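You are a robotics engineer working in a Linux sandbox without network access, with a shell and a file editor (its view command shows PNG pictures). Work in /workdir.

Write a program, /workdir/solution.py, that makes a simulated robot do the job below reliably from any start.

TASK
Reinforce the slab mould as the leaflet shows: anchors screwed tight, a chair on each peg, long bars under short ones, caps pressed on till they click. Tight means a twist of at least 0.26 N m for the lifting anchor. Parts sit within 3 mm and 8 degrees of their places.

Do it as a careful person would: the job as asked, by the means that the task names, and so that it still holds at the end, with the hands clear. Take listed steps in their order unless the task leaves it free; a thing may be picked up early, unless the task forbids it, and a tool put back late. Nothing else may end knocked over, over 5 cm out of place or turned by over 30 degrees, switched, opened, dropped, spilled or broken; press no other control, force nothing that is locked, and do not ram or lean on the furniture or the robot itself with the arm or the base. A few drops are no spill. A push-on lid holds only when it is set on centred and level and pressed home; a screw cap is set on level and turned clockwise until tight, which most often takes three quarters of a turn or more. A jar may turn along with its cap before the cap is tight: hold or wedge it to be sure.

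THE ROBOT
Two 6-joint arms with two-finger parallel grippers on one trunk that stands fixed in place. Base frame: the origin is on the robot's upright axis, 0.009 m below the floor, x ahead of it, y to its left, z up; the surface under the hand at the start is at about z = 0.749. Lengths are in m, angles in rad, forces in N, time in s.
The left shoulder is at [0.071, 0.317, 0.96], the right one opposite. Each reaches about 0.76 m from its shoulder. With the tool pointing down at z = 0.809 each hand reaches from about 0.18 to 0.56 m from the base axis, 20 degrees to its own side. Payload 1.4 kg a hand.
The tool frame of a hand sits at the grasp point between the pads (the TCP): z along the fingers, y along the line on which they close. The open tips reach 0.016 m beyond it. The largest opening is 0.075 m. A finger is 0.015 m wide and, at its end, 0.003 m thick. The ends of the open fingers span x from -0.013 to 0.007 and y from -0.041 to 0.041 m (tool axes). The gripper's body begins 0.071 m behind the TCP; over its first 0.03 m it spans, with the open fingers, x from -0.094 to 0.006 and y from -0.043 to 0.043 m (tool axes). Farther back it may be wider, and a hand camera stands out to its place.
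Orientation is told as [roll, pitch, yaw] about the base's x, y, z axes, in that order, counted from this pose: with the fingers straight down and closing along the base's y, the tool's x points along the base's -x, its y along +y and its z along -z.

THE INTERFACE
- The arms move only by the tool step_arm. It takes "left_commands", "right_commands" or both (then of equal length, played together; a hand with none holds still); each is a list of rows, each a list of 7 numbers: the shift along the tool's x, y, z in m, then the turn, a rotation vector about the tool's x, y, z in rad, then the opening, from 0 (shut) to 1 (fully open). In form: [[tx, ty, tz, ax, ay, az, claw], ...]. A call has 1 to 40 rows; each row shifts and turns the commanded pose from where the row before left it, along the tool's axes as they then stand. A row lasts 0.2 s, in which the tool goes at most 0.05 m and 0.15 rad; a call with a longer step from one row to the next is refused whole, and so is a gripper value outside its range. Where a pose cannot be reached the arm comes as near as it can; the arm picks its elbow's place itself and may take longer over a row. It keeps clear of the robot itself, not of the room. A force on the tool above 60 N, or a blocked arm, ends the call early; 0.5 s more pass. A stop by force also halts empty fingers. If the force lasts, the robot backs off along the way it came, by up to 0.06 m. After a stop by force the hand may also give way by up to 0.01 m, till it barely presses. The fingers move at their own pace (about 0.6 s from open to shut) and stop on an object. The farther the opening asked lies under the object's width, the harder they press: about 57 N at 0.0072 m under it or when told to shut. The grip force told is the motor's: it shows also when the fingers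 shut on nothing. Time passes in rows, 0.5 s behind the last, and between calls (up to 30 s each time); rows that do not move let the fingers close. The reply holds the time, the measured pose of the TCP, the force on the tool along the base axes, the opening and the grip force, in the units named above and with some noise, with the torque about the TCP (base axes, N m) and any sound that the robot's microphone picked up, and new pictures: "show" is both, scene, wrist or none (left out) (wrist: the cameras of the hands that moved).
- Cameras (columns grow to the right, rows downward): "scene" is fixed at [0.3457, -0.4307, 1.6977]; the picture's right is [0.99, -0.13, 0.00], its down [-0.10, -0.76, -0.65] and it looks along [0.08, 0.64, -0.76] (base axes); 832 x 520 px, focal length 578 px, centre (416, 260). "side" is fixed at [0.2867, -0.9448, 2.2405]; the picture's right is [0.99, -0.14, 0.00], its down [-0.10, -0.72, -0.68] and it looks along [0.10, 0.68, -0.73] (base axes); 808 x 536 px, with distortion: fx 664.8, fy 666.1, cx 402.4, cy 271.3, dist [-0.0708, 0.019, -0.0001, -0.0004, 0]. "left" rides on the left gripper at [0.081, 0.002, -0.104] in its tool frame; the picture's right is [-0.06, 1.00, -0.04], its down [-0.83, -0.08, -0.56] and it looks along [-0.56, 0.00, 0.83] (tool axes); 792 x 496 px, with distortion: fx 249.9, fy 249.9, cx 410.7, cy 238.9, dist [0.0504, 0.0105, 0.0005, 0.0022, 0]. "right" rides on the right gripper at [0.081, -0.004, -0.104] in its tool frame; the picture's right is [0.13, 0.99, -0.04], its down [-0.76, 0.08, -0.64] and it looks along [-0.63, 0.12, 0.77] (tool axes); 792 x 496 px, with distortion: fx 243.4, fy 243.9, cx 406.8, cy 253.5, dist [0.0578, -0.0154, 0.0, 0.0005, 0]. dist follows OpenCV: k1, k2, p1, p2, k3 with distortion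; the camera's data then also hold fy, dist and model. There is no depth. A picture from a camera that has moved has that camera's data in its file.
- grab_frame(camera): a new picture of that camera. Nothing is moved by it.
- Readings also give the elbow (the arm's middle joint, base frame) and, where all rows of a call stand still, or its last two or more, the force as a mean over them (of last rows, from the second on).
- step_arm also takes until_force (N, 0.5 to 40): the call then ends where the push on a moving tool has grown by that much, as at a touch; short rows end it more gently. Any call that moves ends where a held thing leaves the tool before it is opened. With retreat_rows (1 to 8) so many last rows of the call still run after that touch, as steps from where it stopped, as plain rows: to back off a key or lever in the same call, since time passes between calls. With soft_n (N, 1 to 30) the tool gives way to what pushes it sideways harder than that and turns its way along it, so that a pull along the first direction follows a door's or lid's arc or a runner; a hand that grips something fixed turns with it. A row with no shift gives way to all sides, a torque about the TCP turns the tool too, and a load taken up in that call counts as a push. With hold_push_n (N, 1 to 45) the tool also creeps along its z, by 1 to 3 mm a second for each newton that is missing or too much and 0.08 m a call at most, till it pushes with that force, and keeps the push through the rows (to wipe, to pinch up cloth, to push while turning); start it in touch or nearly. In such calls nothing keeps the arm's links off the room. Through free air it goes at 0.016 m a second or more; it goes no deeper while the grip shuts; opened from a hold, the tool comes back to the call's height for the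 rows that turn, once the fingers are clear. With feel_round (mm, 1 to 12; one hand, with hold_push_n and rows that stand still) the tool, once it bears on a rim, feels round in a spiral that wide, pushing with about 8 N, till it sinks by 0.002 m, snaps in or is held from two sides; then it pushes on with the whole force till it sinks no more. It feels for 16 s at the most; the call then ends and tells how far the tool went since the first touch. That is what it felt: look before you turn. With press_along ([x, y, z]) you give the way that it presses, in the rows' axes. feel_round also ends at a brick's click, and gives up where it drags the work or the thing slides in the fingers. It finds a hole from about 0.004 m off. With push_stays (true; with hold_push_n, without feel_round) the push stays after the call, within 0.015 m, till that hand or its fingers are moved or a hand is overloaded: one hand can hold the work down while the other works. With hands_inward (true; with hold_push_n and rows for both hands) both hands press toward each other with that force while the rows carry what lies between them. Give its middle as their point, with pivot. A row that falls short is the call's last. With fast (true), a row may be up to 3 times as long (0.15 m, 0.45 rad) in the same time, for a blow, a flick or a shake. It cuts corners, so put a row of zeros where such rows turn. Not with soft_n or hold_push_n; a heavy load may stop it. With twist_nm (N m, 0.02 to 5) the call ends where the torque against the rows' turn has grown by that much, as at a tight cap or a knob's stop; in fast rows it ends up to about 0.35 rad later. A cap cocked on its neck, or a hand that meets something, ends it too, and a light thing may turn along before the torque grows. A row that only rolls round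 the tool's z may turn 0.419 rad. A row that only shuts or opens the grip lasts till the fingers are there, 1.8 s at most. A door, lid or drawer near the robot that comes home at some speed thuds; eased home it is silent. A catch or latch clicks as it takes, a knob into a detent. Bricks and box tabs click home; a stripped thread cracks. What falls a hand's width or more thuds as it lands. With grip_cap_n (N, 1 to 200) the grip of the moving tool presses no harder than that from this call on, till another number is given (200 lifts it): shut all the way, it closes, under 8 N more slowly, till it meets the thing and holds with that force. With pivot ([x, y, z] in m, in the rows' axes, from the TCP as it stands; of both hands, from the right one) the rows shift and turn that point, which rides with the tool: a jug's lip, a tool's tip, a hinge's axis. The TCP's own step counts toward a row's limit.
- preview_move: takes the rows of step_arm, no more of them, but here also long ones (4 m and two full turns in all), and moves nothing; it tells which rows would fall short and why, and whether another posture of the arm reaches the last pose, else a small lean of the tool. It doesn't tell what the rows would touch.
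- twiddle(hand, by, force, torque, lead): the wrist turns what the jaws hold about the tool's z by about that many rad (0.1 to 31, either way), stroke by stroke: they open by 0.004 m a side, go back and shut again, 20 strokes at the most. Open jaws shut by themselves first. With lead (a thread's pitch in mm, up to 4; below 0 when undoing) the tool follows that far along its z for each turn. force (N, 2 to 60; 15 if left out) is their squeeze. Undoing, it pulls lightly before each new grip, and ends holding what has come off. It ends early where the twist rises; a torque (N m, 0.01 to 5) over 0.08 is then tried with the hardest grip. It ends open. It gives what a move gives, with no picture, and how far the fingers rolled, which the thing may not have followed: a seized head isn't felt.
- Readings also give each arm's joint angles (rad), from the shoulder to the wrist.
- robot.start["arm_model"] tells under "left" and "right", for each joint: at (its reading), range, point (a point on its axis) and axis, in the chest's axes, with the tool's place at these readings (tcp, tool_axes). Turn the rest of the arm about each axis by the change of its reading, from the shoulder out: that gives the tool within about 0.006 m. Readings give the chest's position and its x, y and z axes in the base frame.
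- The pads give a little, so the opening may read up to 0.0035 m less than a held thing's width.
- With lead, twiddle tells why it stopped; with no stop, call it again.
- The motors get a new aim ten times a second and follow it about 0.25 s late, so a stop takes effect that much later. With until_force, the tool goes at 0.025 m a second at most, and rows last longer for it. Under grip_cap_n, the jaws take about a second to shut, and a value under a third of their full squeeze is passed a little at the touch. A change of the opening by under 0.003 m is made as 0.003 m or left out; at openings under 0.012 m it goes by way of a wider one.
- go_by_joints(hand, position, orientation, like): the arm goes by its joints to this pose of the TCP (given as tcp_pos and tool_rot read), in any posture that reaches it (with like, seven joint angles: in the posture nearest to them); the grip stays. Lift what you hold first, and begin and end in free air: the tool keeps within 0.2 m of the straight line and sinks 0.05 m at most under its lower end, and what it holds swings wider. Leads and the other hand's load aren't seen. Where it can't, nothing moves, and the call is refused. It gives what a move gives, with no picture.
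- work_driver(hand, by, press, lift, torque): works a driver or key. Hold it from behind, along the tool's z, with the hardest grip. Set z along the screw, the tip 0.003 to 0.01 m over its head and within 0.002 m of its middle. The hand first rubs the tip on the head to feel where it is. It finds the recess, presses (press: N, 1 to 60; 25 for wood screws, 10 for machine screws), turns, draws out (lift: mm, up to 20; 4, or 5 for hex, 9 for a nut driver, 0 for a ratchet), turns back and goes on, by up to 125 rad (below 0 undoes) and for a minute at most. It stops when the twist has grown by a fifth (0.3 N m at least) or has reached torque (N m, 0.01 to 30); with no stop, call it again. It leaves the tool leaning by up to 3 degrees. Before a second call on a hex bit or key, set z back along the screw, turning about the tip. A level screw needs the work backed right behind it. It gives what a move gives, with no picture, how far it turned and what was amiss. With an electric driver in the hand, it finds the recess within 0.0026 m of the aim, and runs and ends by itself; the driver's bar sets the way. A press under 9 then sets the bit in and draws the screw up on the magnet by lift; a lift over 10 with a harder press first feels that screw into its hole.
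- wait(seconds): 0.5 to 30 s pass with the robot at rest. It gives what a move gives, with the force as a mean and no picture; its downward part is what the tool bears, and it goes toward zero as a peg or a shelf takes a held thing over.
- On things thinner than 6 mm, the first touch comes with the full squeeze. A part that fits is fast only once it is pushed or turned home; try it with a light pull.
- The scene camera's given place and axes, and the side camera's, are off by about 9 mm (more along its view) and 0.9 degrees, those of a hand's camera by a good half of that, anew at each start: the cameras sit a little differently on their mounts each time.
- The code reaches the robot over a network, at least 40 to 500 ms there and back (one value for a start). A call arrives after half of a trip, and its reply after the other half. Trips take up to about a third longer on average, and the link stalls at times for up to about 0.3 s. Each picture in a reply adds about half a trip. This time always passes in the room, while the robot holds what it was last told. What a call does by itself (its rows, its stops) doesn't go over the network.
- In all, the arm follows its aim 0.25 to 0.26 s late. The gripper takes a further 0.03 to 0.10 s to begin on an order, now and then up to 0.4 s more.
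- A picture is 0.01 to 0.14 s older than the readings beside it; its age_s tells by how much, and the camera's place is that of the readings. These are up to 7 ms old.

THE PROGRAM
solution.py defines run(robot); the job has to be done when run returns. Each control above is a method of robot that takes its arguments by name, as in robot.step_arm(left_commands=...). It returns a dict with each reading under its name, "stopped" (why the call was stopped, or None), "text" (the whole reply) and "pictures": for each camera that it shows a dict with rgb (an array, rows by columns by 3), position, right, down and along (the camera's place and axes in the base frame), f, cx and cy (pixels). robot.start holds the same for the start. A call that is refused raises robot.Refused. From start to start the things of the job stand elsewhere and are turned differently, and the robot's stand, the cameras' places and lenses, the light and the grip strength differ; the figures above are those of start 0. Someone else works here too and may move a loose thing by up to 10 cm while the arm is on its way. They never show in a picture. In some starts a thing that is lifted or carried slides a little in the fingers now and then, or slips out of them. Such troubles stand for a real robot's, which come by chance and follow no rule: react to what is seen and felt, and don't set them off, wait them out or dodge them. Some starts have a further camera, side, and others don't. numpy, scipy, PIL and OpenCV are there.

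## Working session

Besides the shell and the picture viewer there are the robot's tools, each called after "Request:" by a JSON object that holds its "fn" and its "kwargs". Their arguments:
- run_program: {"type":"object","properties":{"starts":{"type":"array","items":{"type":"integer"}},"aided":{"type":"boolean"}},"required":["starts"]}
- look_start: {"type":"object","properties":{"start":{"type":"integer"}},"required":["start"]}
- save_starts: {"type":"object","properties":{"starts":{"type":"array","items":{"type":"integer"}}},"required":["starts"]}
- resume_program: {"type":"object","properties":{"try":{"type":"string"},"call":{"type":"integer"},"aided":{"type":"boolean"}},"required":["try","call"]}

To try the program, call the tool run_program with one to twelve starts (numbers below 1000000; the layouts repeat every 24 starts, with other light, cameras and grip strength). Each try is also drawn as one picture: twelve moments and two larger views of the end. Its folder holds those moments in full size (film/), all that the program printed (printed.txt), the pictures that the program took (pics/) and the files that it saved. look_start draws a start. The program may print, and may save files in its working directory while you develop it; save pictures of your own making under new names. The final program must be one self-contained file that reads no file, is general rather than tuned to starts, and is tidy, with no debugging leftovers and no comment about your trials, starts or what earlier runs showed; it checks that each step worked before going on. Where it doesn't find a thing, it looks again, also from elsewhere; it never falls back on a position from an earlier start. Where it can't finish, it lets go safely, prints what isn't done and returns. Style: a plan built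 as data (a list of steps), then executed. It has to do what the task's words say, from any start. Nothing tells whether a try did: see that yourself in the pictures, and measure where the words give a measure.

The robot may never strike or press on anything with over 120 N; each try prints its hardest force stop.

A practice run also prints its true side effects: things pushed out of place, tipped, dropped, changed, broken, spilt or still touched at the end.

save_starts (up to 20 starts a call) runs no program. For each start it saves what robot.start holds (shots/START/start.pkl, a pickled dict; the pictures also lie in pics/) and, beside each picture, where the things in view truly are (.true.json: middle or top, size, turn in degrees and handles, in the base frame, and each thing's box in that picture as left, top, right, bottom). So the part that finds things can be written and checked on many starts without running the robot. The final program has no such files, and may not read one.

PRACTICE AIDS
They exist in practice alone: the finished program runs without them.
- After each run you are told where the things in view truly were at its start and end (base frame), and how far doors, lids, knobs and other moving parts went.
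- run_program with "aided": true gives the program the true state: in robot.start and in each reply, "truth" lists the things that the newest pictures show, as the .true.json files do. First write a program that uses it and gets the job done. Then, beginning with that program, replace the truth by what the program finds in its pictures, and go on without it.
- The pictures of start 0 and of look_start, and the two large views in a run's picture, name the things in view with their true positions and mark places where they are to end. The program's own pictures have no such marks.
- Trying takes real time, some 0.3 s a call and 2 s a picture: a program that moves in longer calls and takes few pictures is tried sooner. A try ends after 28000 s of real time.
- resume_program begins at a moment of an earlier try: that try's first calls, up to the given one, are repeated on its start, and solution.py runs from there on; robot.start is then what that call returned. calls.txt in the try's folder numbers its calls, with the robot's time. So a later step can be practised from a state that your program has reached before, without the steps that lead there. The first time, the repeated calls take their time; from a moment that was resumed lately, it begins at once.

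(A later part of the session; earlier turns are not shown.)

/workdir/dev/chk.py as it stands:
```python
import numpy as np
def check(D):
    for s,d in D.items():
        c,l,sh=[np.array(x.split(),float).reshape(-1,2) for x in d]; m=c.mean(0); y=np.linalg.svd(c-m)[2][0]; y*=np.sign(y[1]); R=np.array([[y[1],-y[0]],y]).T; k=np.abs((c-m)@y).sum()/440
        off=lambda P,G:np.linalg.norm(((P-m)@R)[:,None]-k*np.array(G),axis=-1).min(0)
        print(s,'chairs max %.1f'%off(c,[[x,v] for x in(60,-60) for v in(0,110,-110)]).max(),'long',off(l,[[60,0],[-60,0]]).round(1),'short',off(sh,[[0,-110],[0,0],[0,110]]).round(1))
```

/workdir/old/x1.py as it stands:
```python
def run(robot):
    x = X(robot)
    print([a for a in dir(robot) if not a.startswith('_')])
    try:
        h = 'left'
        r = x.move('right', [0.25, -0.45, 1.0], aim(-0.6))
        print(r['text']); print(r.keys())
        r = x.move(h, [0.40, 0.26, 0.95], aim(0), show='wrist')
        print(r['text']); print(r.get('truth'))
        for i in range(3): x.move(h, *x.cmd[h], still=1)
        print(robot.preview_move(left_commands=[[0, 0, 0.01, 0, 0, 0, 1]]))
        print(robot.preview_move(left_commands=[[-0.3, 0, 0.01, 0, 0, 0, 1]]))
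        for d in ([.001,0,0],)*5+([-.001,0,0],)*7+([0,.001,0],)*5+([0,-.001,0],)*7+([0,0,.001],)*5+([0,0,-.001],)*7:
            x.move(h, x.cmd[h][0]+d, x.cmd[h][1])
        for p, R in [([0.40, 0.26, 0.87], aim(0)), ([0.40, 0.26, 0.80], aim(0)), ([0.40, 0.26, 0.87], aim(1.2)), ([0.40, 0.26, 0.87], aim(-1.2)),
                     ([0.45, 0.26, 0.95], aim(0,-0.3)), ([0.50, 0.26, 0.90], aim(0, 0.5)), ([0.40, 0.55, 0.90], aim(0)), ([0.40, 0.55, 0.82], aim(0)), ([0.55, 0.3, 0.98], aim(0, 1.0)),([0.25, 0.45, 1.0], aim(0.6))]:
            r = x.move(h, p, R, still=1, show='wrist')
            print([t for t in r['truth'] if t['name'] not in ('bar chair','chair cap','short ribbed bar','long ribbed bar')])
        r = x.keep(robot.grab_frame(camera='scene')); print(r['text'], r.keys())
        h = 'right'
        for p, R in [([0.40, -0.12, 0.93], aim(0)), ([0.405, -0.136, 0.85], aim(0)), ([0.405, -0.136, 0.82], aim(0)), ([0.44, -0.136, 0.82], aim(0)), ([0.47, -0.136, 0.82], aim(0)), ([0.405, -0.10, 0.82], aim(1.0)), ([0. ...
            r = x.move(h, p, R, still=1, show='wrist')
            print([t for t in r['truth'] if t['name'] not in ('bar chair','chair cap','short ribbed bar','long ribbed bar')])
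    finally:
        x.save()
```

Request:
{"fn": "run_program", "kwargs": {"starts": [419,420,421,422,423,424,425]}}

```text
start 419: the program ran to its end; ended at 2229 s after 1052 calls; force stops 0; side effects: none; picture: runs/056_start419/film.png
truly, at the start (base frame, m): bar chair middle [0.549, -0.068, 0.769], turned -14.0 degrees; bar chair middle [0.406, -0.127, 0.769], turned -136.0 degrees; bar chair middle [0.416, -0.214, 0.769], turned 180.0 degrees; bar chair middle [0.255, -0.025, 0.769], turned 110.0 degrees; bar chair middle [0.613, 0.138, 0.769], turned -142.0 degrees; bar chair middle [0.313, -0.199, 0.769], turned -160.0 degrees; short ribbed bar middle [0.524, 0.587, 0.752], turned 94.0 degrees; short ribbed bar middle [0.459, 0.522, 0.767], turned -93.0 degrees; short ribbed bar middle [0.457, 0.482, 0.767], turned -93.0 degrees; long ribbed bar middle [0.459, 0.429, 0.767], turned -92.0 degrees; long ribbed bar middle [0.391, 0.352, 0.752], turned -92.0 degrees; chair cap middle [0.276, -0.11, 0.755], turned -163.0 degrees; chair cap middle [0.536, -0.29, 0.755], turned 1.0 degrees; chair cap middle [0.353, -0.078, 0.755], turned 15.0 degrees; chair cap middle [0.33, -0.342, 0.755], turned 167.0 degrees; chair cap middle [0.253, 0.054, 0.755], turned -92.0 degrees
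truly, at the end (base frame, m): bar chair middle [0.376, 0.053, 0.789], turned -3.0 degrees; bar chair middle [0.495, 0.15, 0.789], turned 177.0 degrees; bar chair middle [0.382, 0.156, 0.789], turned -93.0 degrees; bar chair middle [0.501, 0.254, 0.789], turned 176.0 degrees; bar chair middle [0.389, 0.261, 0.789], turned -93.0 degrees; bar chair middle [0.489, 0.047, 0.789], turned 176.0 degrees; short ribbed bar middle [0.444, 0.257, 0.8], turned 87.0 degrees; short ribbed bar middle [0.435, 0.05, 0.8], turned -93.0 degrees; short ribbed bar middle [0.44, 0.153, 0.8], turned -93.0 degrees; long ribbed bar middle [0.494, 0.15, 0.791], turned 177.0 degrees; long ribbed bar middle [0.383, 0.156, 0.791], turned -3.0 degrees; chair cap middle [0.495, 0.15, 0.813], turned -111.0 degrees; chair cap middle [0.382, 0.156, 0.813], turned 47.0 degrees; chair cap middle [0.489, 0.047, 0.813], turned -6.0 degrees; chair cap middle [0.376, 0.053, 0.813], turned -46.0 degrees; chair cap middle [0.501, 0.254, 0.813], turned -27.0 degrees

start 420: the program ran to its end; ended at 2201 s after 960 calls; force stops 0; side effects: none; picture: runs/056_start420/film.png
truly, at the start (base frame, m): bar chair middle [0.667, -0.289, 0.756], turned 13.0 degrees; bar chair middle [0.319, -0.373, 0.756], turned 144.0 degrees; bar chair middle [0.455, -0.242, 0.756], turned -105.0 degrees; bar chair middle [0.591, -0.033, 0.756], turned -130.0 degrees; bar chair middle [0.572, -0.178, 0.756], turned -149.0 degrees; bar chair middle [0.436, -0.455, 0.756], turned -59.0 degrees; short ribbed bar middle [0.429, 0.441, 0.753], turned -93.0 degrees; short ribbed bar middle [0.427, 0.4, 0.753], turned -93.0 degrees; short ribbed bar middle [0.424, 0.357, 0.753], turned -93.0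 degrees; long ribbed bar middle [0.422, 0.315, 0.753], turned -93.0 degrees; long ribbed bar middle [0.42, 0.272, 0.753], turned -93.0 degrees; chair cap middle [0.354, -0.309, 0.739], turned -9.0 degrees; chair cap middle [0.305, -0.509, 0.739], turned 133.0 degrees; chair cap middle [0.397, -0.227, 0.739], turned 135.0 degrees; chair cap middle [0.198, -0.252, 0.739], turned 162.0 degrees; chair cap middle [0.311, -0.267, 0.739], turned -56.0 degrees
truly, at the end (base frame, m): bar chair middle [0.477, 0.14, 0.778], turned 87.0 degrees; bar chair middle [0.471, 0.023, 0.778], turned 177.0 degrees; bar chair middle [0.342, 0.031, 0.778], turned -3.0 degrees; bar chair middle [0.348, 0.147, 0.778], turned -2.0 degrees; bar chair middle [0.335, -0.087, 0.778], turned -94.0 degrees; bar chair middle [0.463, -0.094, 0.778], turned 87.0 degrees; short ribbed bar middle [0.4, -0.09, 0.79], turned -93.0 degrees; short ribbed bar middle [0.406, 0.028, 0.79], turned -93.0 degrees; short ribbed bar middle [0.413, 0.143, 0.79], turned -93.0 degrees; long ribbed bar middle [0.341, 0.03, 0.78], turned 176.0 degrees; long ribbed bar middle [0.47, 0.024, 0.78], turned -3.0 degrees; chair cap middle [0.477, 0.14, 0.805], turned -42.0 degrees; chair cap middle [0.342, 0.031, 0.805], turned -103.0 degrees; chair cap middle [0.463, -0.094, 0.805], turned -36.0 degrees; chair cap middle [0.348, 0.147, 0.805], turned 106.0 degrees; chair cap middle [0.471, 0.023, 0.805], turned -147.0 degrees

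start 421: the program ran to its end; ended at 2287 s after 539 calls; force stops 0; side effects: none; picture: runs/056_start421/film.png
truly, at the start (base frame, m): bar chair middle [0.651, -0.322, 0.765], turned 15.0 degrees; bar chair middle [0.357, -0.479, 0.765], turned 104.0 degrees; bar chair middle [0.6, -0.674, 0.765], turned -105.0 degrees; bar chair middle [0.633, -0.593, 0.765], turned -80.0 degrees; bar chair middle [0.493, -0.522, 0.765], turned -89.0 degrees; bar chair middle [0.432, -0.679, 0.765], turned -3.0 degrees; short ribbed bar middle [0.479, 0.218, 0.763], turned -91.0 degrees; short ribbed bar middle [0.479, 0.178, 0.763], turned -91.0 degrees; short ribbed bar middle [0.478, 0.134, 0.763], turned -91.0 degrees; long ribbed bar middle [0.478, 0.094, 0.763], turned -91.0 degrees; long ribbed bar middle [0.478, 0.05, 0.763], turned -91.0 degrees; chair cap middle [0.643, -0.493, 0.749], turned 179.0 degrees; chair cap middle [0.495, -0.618, 0.749], turned -71.0 degrees; chair cap middle [0.459, -0.46, 0.749], turned -127.0 degrees; chair cap middle [0.298, -0.445, 0.749], turned 75.0 degrees; chair cap middle [0.65, -0.418, 0.749], turned -42.0 degrees
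truly, at the end (base frame, m): bar chair middle [0.651, -0.322, 0.765], turned 15.0 degrees; bar chair middle [0.357, -0.479, 0.765], turned 104.0 degrees; bar chair middle [0.6, -0.674, 0.765], turned -105.0 degrees; bar chair middle [0.633, -0.593, 0.765], turned -80.0 degrees; bar chair middle [0.493, -0.522, 0.765], turned -89.0 degrees; bar chair middle [0.432, -0.679, 0.765], turned -3.0 degrees; short ribbed bar middle [0.479, 0.218, 0.763], turned -91.0 degrees; short ribbed bar middle [0.479, 0.178, 0.763], turned -91.0 degrees; short ribbed bar middle [0.478, 0.134, 0.763], turned -91.0 degrees; long ribbed bar middle [0.478, 0.094, 0.763], turned -91.0 degrees; long ribbed bar middle [0.478, 0.05, 0.763], turned -91.0 degrees; chair cap middle [0.643, -0.493, 0.749], turned 179.0 degrees; chair cap middle [0.495, -0.618, 0.749], turned -71.0 degrees; chair cap middle [0.459, -0.46, 0.749], turned -127.0 degrees; chair cap middle [0.298, -0.445, 0.749], turned 75.0 degrees; chair cap middle [0.65, -0.418, 0.749], turned -42.0 degrees
Stopped: the anchor was not found. Not done: anchor at 0, 55 mm; chair at 60, 0 mm; chair at 60, -110 mm; chair at 60, 110 mm; chair at -60, 0 mm; chair at -60, -110 mm; chair at -60, 110 mm; long bar at 60, 0 mm; long bar at -60, 0 mm; short bar at 0, -110 mm; short bar at 0, 0 mm; short bar at 0, 110 mm; cap at 60, 0 mm; cap at 60, -110 mm; cap at 60, 110 mm; cap at -60, 0 mm; cap at -60, -110 mm; cap at -60, 110 mm.

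start 422: the program ran to its end; ended at 2045 s after 931 calls; force stops 0; side effects: none; picture: runs/056_start422/film.png
truly, at the start (base frame, m): bar chair middle [0.65, -0.016, 0.771], turned 157.0 degrees; bar chair middle [0.425, -0.349, 0.771], turned -170.0 degrees; bar chair middle [0.428, -0.281, 0.771], turned -158.0 degrees; bar chair middle [0.364, -0.154, 0.771], turned -128.0 degrees; bar chair middle [0.297, -0.184, 0.771], turned 83.0 degrees; bar chair middle [0.641, -0.101, 0.771], turned -65.0 degrees; short ribbed bar middle [0.53, 0.464, 0.769], turned -102.0 degrees; short ribbed bar middle [0.522, 0.426, 0.769], turned -102.0 degrees; short ribbed bar middle [0.514, 0.387, 0.769], turned -102.0 degrees; long ribbed bar middle [0.506, 0.347, 0.769], turned -102.0 degrees; long ribbed bar middle [0.497, 0.308, 0.769], turned -102.0 degrees; chair cap middle [0.631, -0.226, 0.756], turned 89.0 degrees; chair cap middle [0.24, -0.344, 0.756], turned 63.0 degrees; chair cap middle [0.575, -0.143, 0.756], turned 56.0 degrees; chair cap middle [0.496, -0.288, 0.756], turned -79.0 degrees; chair cap middle [0.259, -0.25, 0.756], turned 100.0 degrees
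truly, at the end (base frame, m): bar chair middle [0.409, 0.183, 0.793], turned 169.0 degrees; bar chair middle [0.387, 0.075, 0.793], turned -101.0 degrees; bar chair middle [0.483, -0.058, 0.793], turned -102.0 degrees; bar chair middle [0.528, 0.16, 0.793], turned -101.0 degrees; bar chair middle [0.506, 0.051, 0.793], turned 169.0 degrees; bar chair middle [0.365, -0.034, 0.793], turned -12.0 degrees; short ribbed bar middle [0.425, -0.047, 0.804], turned -102.0 degrees; short ribbed bar middle [0.447, 0.063, 0.804], turned -102.0 degrees; short ribbed bar middle [0.47, 0.171, 0.804], turned -101.0 degrees; long ribbed bar middle [0.387, 0.075, 0.794], turned 168.0 degrees; long ribbed bar middle [0.505, 0.05, 0.794], turned -12.0 degrees; chair cap middle [0.365, -0.034, 0.818], turned 109.0 degrees; chair cap middle [0.483, -0.058, 0.818], turned 47.0 degrees; chair cap middle [0.409, 0.183, 0.818], turned 52.0 degrees; chair cap middle [0.387, 0.075, 0.818], turned 123.0 degrees; chair cap middle [0.506, 0.051, 0.818], turned 145.0 degrees

start 423: the program ran to its end; ended at 1984 s after 936 calls; force stops 0; side effects: none; picture: runs/056_start423/film.png
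truly, at the start (base frame, m): bar chair middle [0.53, -0.033, 0.761], turned -99.0 degrees; bar chair middle [0.37, -0.147, 0.761], turned 105.0 degrees; bar chair middle [0.462, -0.187, 0.761], turned -179.0 degrees; bar chair middle [0.585, -0.117, 0.761], turned 104.0 degrees; bar chair middle [0.45, 0.035, 0.761], turned -24.0 degrees; bar chair middle [0.44, -0.065, 0.761], turned 99.0 degrees; short ribbed bar middle [0.339, 0.658, 0.758], turned -81.0 degrees; short ribbed bar middle [0.345, 0.618, 0.758], turned -81.0 degrees; short ribbed bar middle [0.352, 0.579, 0.758], turned -81.0 degrees; long ribbed bar middle [0.358, 0.539, 0.758], turned -81.0 degrees; long ribbed bar middle [0.364, 0.5, 0.758], turned -81.0 degrees; chair cap middle [0.673, -0.02, 0.745], turned -158.0 degrees; chair cap middle [0.262, 0.051, 0.745], turned 80.0 degrees; chair cap middle [0.289, -0.028, 0.745], turned -145.0 degrees; chair cap middle [0.256, 0.121, 0.745], turned 157.0 degrees; chair cap middle [0.348, -0.064, 0.745], turned -73.0 degrees
truly, at the end (base frame, m): bar chair middle [0.446, 0.37, 0.782], turned -171.0 degrees; bar chair middle [0.481, 0.152, 0.782], turned 99.0 degrees; bar chair middle [0.362, 0.133, 0.782], turned -170.0 degrees; bar chair middle [0.327, 0.352, 0.782], turned 8.0 degrees; bar chair middle [0.344, 0.242, 0.782], turned 99.0 degrees; bar chair middle [0.464, 0.261, 0.782], turned 10.0 degrees; short ribbed bar middle [0.421, 0.143, 0.793], turned -81.0 degrees; short ribbed bar middle [0.404, 0.252, 0.793], turned -81.0 degrees; short ribbed bar middle [0.386, 0.361, 0.793], turned -81.0 degrees; long ribbed bar middle [0.345, 0.242, 0.783], turned 9.0 degrees; long ribbed bar middle [0.464, 0.262, 0.783], turned -171.0 degrees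; chair cap middle [0.344, 0.242, 0.807], turned -77.0 degrees; chair cap middle [0.362, 0.133, 0.807], turned -113.0 degrees; chair cap middle [0.481, 0.152, 0.807], turned -21.0 degrees; chair cap middle [0.327, 0.352, 0.807], turned -47.0 degrees; chair cap middle [0.464, 0.261, 0.807], turned -16.0 degrees

start 424: the program ran to its end; ended at 2113 s after 955 calls; force stops 0; side effects: none; picture: runs/056_start424/film.png
truly, at the start (base frame, m): bar chair middle [0.321, -0.107, 0.77], turned -174.0 degrees; bar chair middle [0.422, -0.271, 0.77], turned -104.0 degrees; bar chair middle [0.573, -0.186, 0.77], turned -77.0 degrees; bar chair middle [0.354, -0.048, 0.77], turned -74.0 degrees; bar chair middle [0.592, -0.005, 0.77], turned 124.0 degrees; bar chair middle [0.28, -0.054, 0.77], turned -161.0 degrees; short ribbed bar middle [0.319, 0.602, 0.767], turned -78.0 degrees; short ribbed bar middle [0.328, 0.561, 0.767], turned -78.0 degrees; short ribbed bar middle [0.337, 0.521, 0.767], turned -78.0 degrees; long ribbed bar middle [0.345, 0.48, 0.767], turned -78.0 degrees; long ribbed bar middle [0.354, 0.44, 0.767], turned -78.0 degrees; chair cap middle [0.539, -0.306, 0.754], turned -172.0 degrees; chair cap middle [0.723, -0.065, 0.754], turned -46.0 degrees; chair cap middle [0.603, -0.134, 0.754], turned -98.0 degrees; chair cap middle [0.585, 0.199, 0.754], turned -77.0 degrees; chair cap middle [0.529, -0.098, 0.754], turned -83.0 degrees
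truly, at the end (base frame, m): bar chair middle [0.467, 0.21, 0.791], turned 103.0 degrees; bar chair middle [0.345, 0.184, 0.791], turned -78.0 degrees; bar chair middle [0.369, 0.072, 0.791], turned -78.0 degrees; bar chair middle [0.443, 0.321, 0.791], turned -78.0 degrees; bar chair middle [0.321, 0.295, 0.791], turned 102.0 degrees; bar chair middle [0.49, 0.099, 0.791], turned 12.0 degrees; short ribbed bar middle [0.431, 0.086, 0.803], turned -78.0 degrees; short ribbed bar middle [0.407, 0.197, 0.803], turned -77.0 degrees; short ribbed bar middle [0.383, 0.309, 0.803], turned -78.0 degrees; long ribbed bar middle [0.466, 0.21, 0.793], turned -168.0 degrees; long ribbed bar middle [0.346, 0.183, 0.793], turned -168.0 degrees; chair cap middle [0.443, 0.321, 0.817], turned 174.0 degrees; chair cap middle [0.321, 0.295, 0.817], turned -1.0 degrees; chair cap middle [0.345, 0.184, 0.817], turned -7.0 degrees; chair cap middle [0.369, 0.072, 0.817], turned 162.0 degrees; chair cap middle [0.49, 0.099, 0.817], turned -39.0 degrees

start 425: the program ran to its end; ended at 1911 s after 967 calls; force stops 0; side effects: none; picture: runs/056_start425/film.png
truly, at the start (base frame, m): bar chair middle [0.371, -0.25, 0.756], turned 129.0 degrees; bar chair middle [0.642, -0.12, 0.756], turned 144.0 degrees; bar chair middle [0.339, -0.135, 0.756], turned -177.0 degrees; bar chair middle [0.425, -0.431, 0.756], turned 27.0 degrees; bar chair middle [0.674, -0.325, 0.756], turned 154.0 degrees; bar chair middle [0.258, -0.071, 0.756], turned 61.0 degrees; short ribbed bar middle [0.603, 0.49, 0.754], turned -104.0 degrees; short ribbed bar middle [0.594, 0.453, 0.754], turned -104.0 degrees; short ribbed bar middle [0.584, 0.414, 0.754], turned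 -104.0 degrees; long ribbed bar middle [0.575, 0.376, 0.754], turned -104.0 degrees; long ribbed bar middle [0.565, 0.337, 0.754], turned -104.0 degrees; chair cap middle [0.319, 0.016, 0.741], turned -49.0 degrees; chair cap middle [0.422, -0.129, 0.741], turned 121.0 degrees; chair cap middle [0.473, -0.291, 0.741], turned 42.0 degrees; chair cap middle [0.599, -0.222, 0.741], turned -20.0 degrees; chair cap middle [0.564, -0.411, 0.741], turned -19.0 degrees
truly, at the end (base frame, m): bar chair middle [0.589, 0.185, 0.777], turned -104.0 degrees; bar chair middle [0.473, 0.214, 0.777], turned -103.0 degrees; bar chair middle [0.564, 0.078, 0.777], turned 166.0 degrees; bar chair middle [0.447, 0.107, 0.777], turned 166.0 degrees; bar chair middle [0.422, 0.0, 0.777], turned -103.0 degrees; bar chair middle [0.537, -0.028, 0.777], turned -14.0 degrees; short ribbed bar middle [0.507, 0.093, 0.788], turned -104.0 degrees; short ribbed bar middle [0.478, -0.014, 0.788], turned -104.0 degrees; short ribbed bar middle [0.532, 0.199, 0.788], turned -104.0 degrees; long ribbed bar middle [0.447, 0.107, 0.779], turned 167.0 degrees; long ribbed bar middle [0.563, 0.08, 0.779], turned -14.0 degrees; chair cap middle [0.589, 0.185, 0.802], turned -5.0 degrees; chair cap middle [0.447, 0.107, 0.802], turned 76.0 degrees; chair cap middle [0.473, 0.214, 0.802], turned 40.0 degrees; chair cap middle [0.537, -0.028, 0.802], turned -20.0 degrees; chair cap middle [0.422, 0.0, 0.802], turned -152.0 degrees
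```

```bash
cd /workdir/dev; python3 - <<'E'
from chk import *
check({419:("376 53 495 150 382 156 501 254 389 261 489 47","494 150 383 156","444 257 435 50 440 153"),
420:("477 140 471 23 342 31 348 147 335 -87 463 -94","341 30 470 24","400 -90 406 28 413 143"),
422:("409 183 387 75 483 -58 528 160 506 51 365 -34","387 75 505 50","425 -47 447 63 470 171"),
423:("446 370 481 152 362 133 327 352 344 242 464 261","345 242 464 262","421 143 404 252 386 361"),
424:("467 210 345 184 369 72 443 321 321 295 490 99","466 210 346 183","431 86 407 197 383 309"),
425:("589 185 473 214 564 78 447 107 422 0 537 -28","447 107 563 80","507 93 478 -14 532 199")})
E
cd ..; head -3 runs/056_start421/calls.txt | cut -c1-200; grep -nE "left the tool|thud|stopped" runs/056_start421/calls.txt | cut -c1-160 | head
```

```text
419 chairs max 1.1 long [1.4 1.5] short [3.  1.4 1.4]
420 chairs max 1.1 long [1.1 1.2] short [1.  1.3 0.9]
422 chairs max 1.3 long [0.8 0.2] short [1.7 0.7 1.2]
423 chairs max 0.9 long [0.7 0.6] short [1.1 0.3 0.2]
424 chairs max 0.8 long [0.7 1.4] short [1.7 1.2 1. ]
425 chairs max 1.5 long [1.4 0.5] short [2.1 1.7 1.6]
1 0.8 s go_by_joints
2 1.6 s go_by_joints
3 4.4 s step_arm
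```

View /workdir/runs/056_start421/film.png

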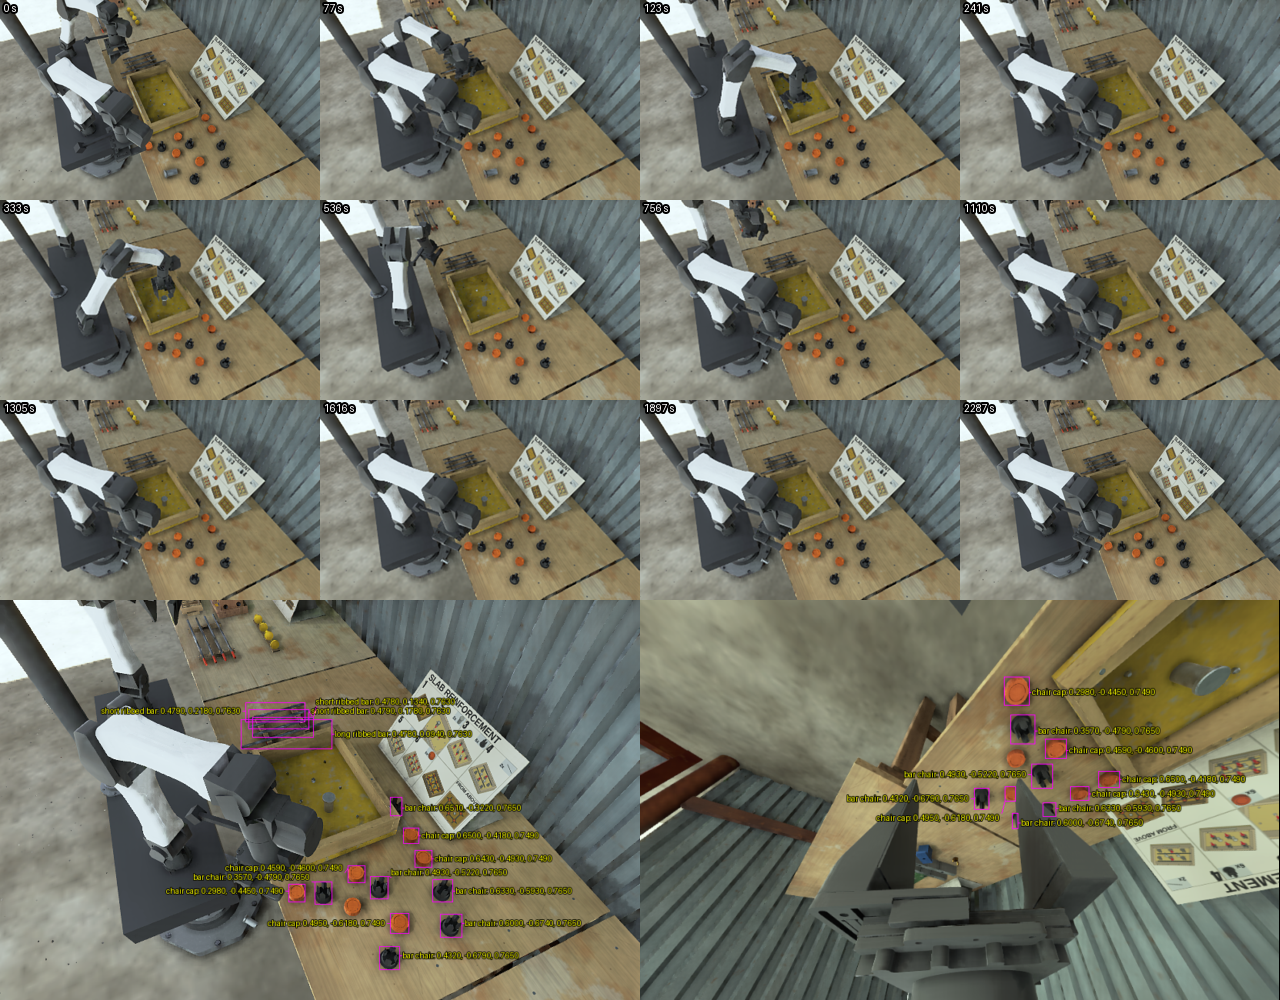

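```bash
cd /workdir && ls runs/056_start421 && wc -l runs/056_start421/calls.txt && awk 'NR>=1' runs/056_start421/calls.txt | sed -n '1,5p' && ls runs/056_start421/pics | wc -l && cat dev/seq.py
```

```text
calls.txt
film
film.png
pics
printed.txt
solution.py
539 runs/056_start421/calls.txt
1 0.8 s go_by_joints
2 1.6 s go_by_joints
3 4.4 s step_arm
4 7.3 s step_arm
5 9.8 s step_arm
390
# seq.py RUN FROM TO [STEP] [cols]: pictures of a run's pics folder
import sys,glob,json,cv2,numpy as np
from rp import mont
run=sys.argv[1]; a,b=int(sys.argv[2]),int(sys.argv[3]); st=int(sys.argv[4]) if len(sys.argv)>4 else 1; cols=int(sys.argv[5]) if len(sys.argv)>5 else 5
F=[f for f in sorted(glob.glob(f'../runs/{run}/pics/*.png'),key=lambda f:int(f.split('/')[-1].split('_')[0])) if a<=int(f.split('/')[-1].split('_')[0])<=b][::st]
T=[]; w=1400//cols
for f in F:
    im=cv2.imread(f)[...,::-1]; im=cv2.resize(im,(w,w*496//792),interpolation=cv2.INTER_AREA); im=(255*(im/255.)**.75).astype(np.uint8).copy(); cv2.putText(im,f.split('/')[-1][:-4],(4,14),0,.45,(255,0,0),1); T.append(im)
cv2.imwrite('../v/a.png',mont(T,cols).astype(np.uint8)[...,::-1]); print(len(F))
```

```bash
cd /workdir && awk '$2>330 && $2<560' runs/056_start421/calls.txt | awk '{printf "%s:%s:%s ", $1,$2,$4}' | sed 's/step_arm/s/g; s/preview_move/p/g; s/grab_frame/G/g; s/go_by_joints/J/g'; echo; ls runs/056_start421/pics | grep png | sort -n | tr '\n' ' ' | sed 's/.png//g'; cat runs/056_start421/pics/$(ls runs/056_start421/pics | grep json | sort -n | sed -n 30p)
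```

```text
104:331.7:s 105:332.5:s 106:333.7:s 107:343.3:s 108:344.3:J 109:345.5:s 110:349.5:s 111:350.3:s 112:351.5:s 113:360.3:s 114:361.3:J 115:362.5:s 116:366.5:s 117:367.3:s 118:368.5:s 119:377.3:s 120:378.3:J 121:379.5:s 122:383.5:s 123:384.3:s 124:385.5:s 125:394.7:s 126:395.7:J 127:396.9:s 128:400.9:s 129:401.7:s 130:403.4:s 131:412.6:s 132:413.6:J 133:414.8:s 134:418.8:s 135:419.6:s 136:420.8:s 137:426.4:s 138:427.2:J 139:428.0:J 140:428.8:s 141:429.6:s 142:430.4:s 143:431.2:s 144:432.0:s 145:432.9:J 146:434.0:s 147:436.0:s 148:437.0:J 149:444.2:s 150:445.1:J 151:448.7:s 152:455.9:J 153:459.7:s 154:460.6:s 155:461.4:s 156:462.2:s 157:463.0:s 158:463.8:s 159:465.0:s 160:466.7:s 161:467.5:J 162:468.3:J 163:470.8:J 164:476.6:s 165:481.2:s 166:482.0:J 167:490.2:s 168:499.9:s 169:500.7:J 170:504.1:s 171:507.9:J 172:510.9:s 173:513.2:J 174:516.4:s 175:520.6:J 176:526.9:s 177:529.2:J 178:535.9:s 179:539.8:J 180:545.0:s 181:552.7:s 182:553.5:J 
000_left 000_right 000_scene 000_side 003_left 003_right 004_left 004_right 006_left 006_right 007_left 007_right 008_left 008_right 010_left 010_right 011_left 011_right 013_left 013_right 014_left 014_right 016_left 016_right 017_left 017_right 025_left 027_left 030_left 033_left 038_right 041_right 043_right 046_right 049_right 053_left 056_left 060_right 063_right 065_right 069_left 072_left 076_right 083_right 086_right 089_right 097_right 105_right 107_right 110_right 179_right 181_right 183_right 186_right 193_right 197_right 201_left 204_right 207_right 209_right 211_right 213_right 216_right 219_left 223_right 225_right 228_left 231_left 234_right 236_right 239_right 241_right 244_left 248_right 250_right 253_left 257_right 259_right 262_left 266_right 268_right 271_left 274_left 277_right 279_right 281_right 283_right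 286_right 288_right 292_left 296_right 298_right 301_left 304_right 308_left 311_right 314_left 318_right 320_right 324_left 327_right 329_right 332_right 335_left 338_right 341_left 345_right 348_left 351_right 353_right 356_left 358_left 361_left 364_right 367_left 370_right 372_right 376_left 379_right 382_left 385_right 389_left 392_right 395_left 398_right 400_right 405_left 408_right 410_right 413_left 416_right 420_left 425_right 428_left 431_right 434_left 437_right 440_right 443_left 446_right 448_right 450_right 452_right 454_right 456_right 460_left 463_right 466_left 469_right 472_left 475_right 479_left 482_right 484_right 488_left 491_right 494_left 498_right 501_right 504_left 507_right 510_left 513_right 515_right 519_left 522_right 524_right 526_right 528_right 530_right 532_right 534_right 536_right 539_left 543_right 546_left 549_right 552_left 555_right 558_left 561_right 564_right 566_right 568_right 570_right 572_right 575_left 578_right 581_left 584_right 587_left 591_right 594_left 597_right 600_left {"position": [0.4454, 0.0306, 0.932], "right": [0.8381, 0.4202, 0.3478], "down": [-0.0644, -0.557, 0.8279], "along": [0.5416, -0.7163, -0.4398], "f": 280.4, "cx": 396.6, "cy": 255.6, "fy": 280.5, "dist": [0.0268, -0.0121, 0.0016, 0.0016, 0], "model": "radial", "age_s": 0.02}
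```

```bash
cd /workdir/dev && python seq.py 056_start421 176 225 1 4; awk '$2>425 && $2<640' ../runs/056_start421/calls.txt | awk '{printf "%s:%s:%s ", $1,$2,$4}' | sed 's/step_arm/s/g; s/preview_move/p/g; s/grab_frame/G/g; s/go_by_joints/J/g'; ls ../runs/056_start421/film
```

```text
16
137:426.4:s 138:427.2:J 139:428.0:J 140:428.8:s 141:429.6:s 142:430.4:s 143:431.2:s 144:432.0:s 145:432.9:J 146:434.0:s 147:436.0:s 148:437.0:J 149:444.2:s 150:445.1:J 151:448.7:s 152:455.9:J 153:459.7:s 154:460.6:s 155:461.4:s 156:462.2:s 157:463.0:s 158:463.8:s 159:465.0:s 160:466.7:s 161:467.5:J 162:468.3:J 163:470.8:J 164:476.6:s 165:481.2:s 166:482.0:J 167:490.2:s 168:499.9:s 169:500.7:J 170:504.1:s 171:507.9:J 172:510.9:s 173:513.2:J 174:516.4:s 175:520.6:J 176:526.9:s 177:529.2:J 178:535.9:s 179:539.8:J 180:545.0:s 181:552.7:s 182:553.5:J 183:561.7:s 184:572.8:s 185:573.6:J 186:579.8:s 187:584.2:J 188:587.8:s 189:598.9:s 190:599.7:J 191:607.5:s 192:610.5:J 193:615.8:s 194:625.0:s 195:625.7:J 196:632.0:s 197:634.5:J 198:637.7:s 00_0s.png
01_77s.png
02_123s.png
03_241s.png
04_333s.png
05_536s.png
06_756s.png
07_1110s.png
08_1305s.png
09_1616s.png
10_1897s.png
11_2287s.png
```

View /workdir/v/a.png

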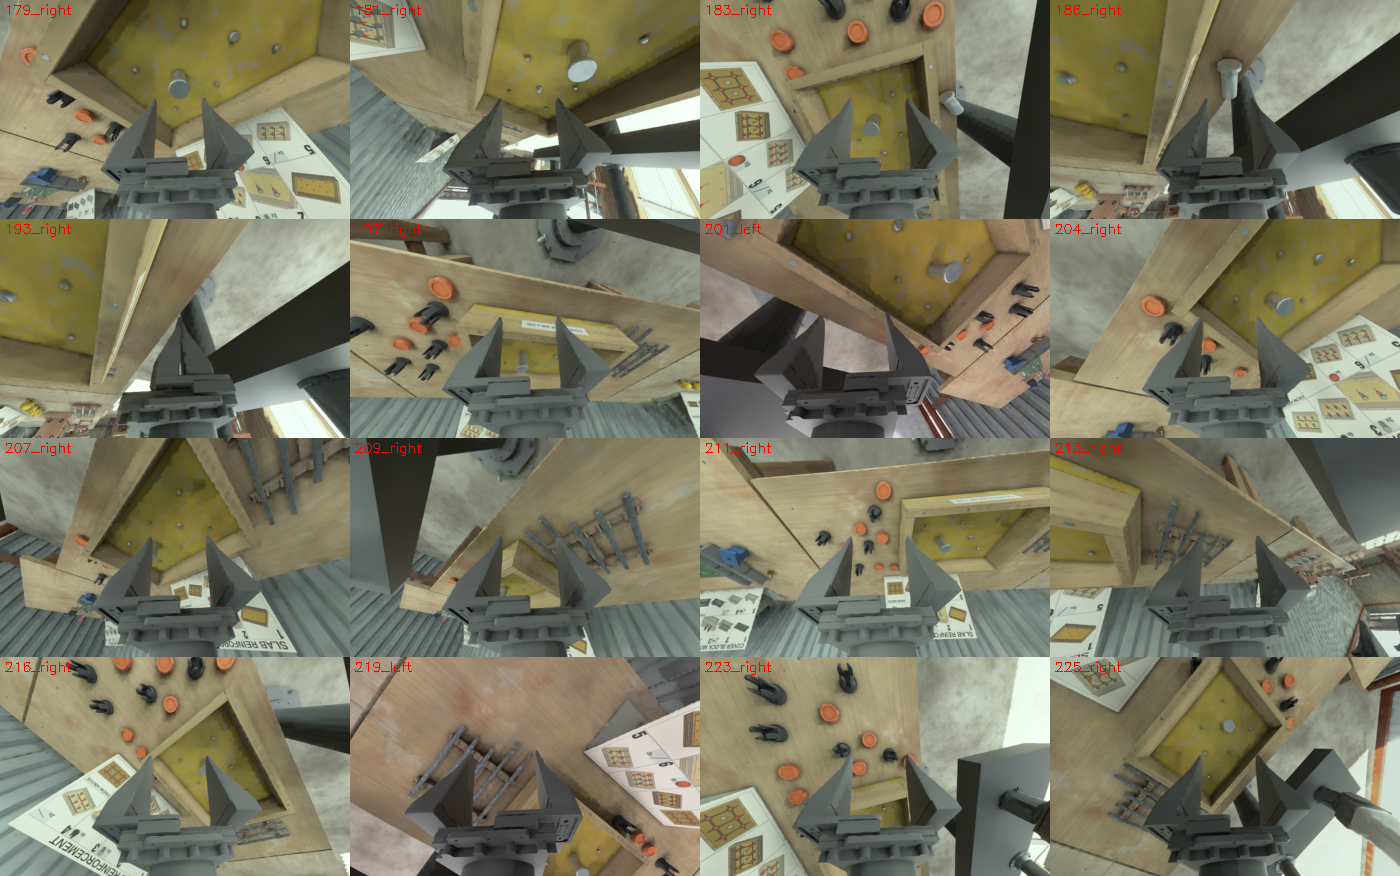

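```bash
cd /workdir && python - <<'E'
import cv2,numpy as np
R='runs/056_start421/'
def L(f): return cv2.imread(R+f)
a=L('pics/183_right.png'); b=L('pics/186_right.png'); c=L('pics/000_scene.png'); d=L('film/04_333s.png')
print(a.shape,c.shape,d.shape)
def fit(im): return cv2.resize(im,(792,496))
cv2.imwrite('v/a.png',np.vstack([np.hstack([a,b]),np.hstack([fit(c),fit(d)])]))
E
cat runs/056_start421/pics/186_right.json; cat runs/056_start421/printed.txt
```

```text
(496, 792, 3) (520, 832, 3) (400, 640, 3)
{"position": [0.3187, -0.313, 0.9216], "right": [-0.8522, -0.5233, 0.0004], "down": [-0.3769, 0.6142, 0.6933], "along": [-0.363, 0.5908, -0.7206], "f": 226.3, "cx": 411.1, "cy": 248.1, "fy": 227.0, "dist": [0.0209, -0.003, 0.0016, 0.0001, 0], "model": "radial", "age_s": 0.044}Stopped: the anchor was not found. Not done: anchor at 0, 55 mm; chair at 60, 0 mm; chair at 60, -110 mm; chair at 60, 110 mm; chair at -60, 0 mm; chair at -60, -110 mm; chair at -60, 110 mm; long bar at 60, 0 mm; long bar at -60, 0 mm; short bar at 0, -110 mm; short bar at 0, 0 mm; short bar at 0, 110 mm; cap at 60, 0 mm; cap at 60, -110 mm; cap at 60, 110 mm; cap at -60, 0 mm; cap at -60, -110 mm; cap at -60, 110 mm.
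```

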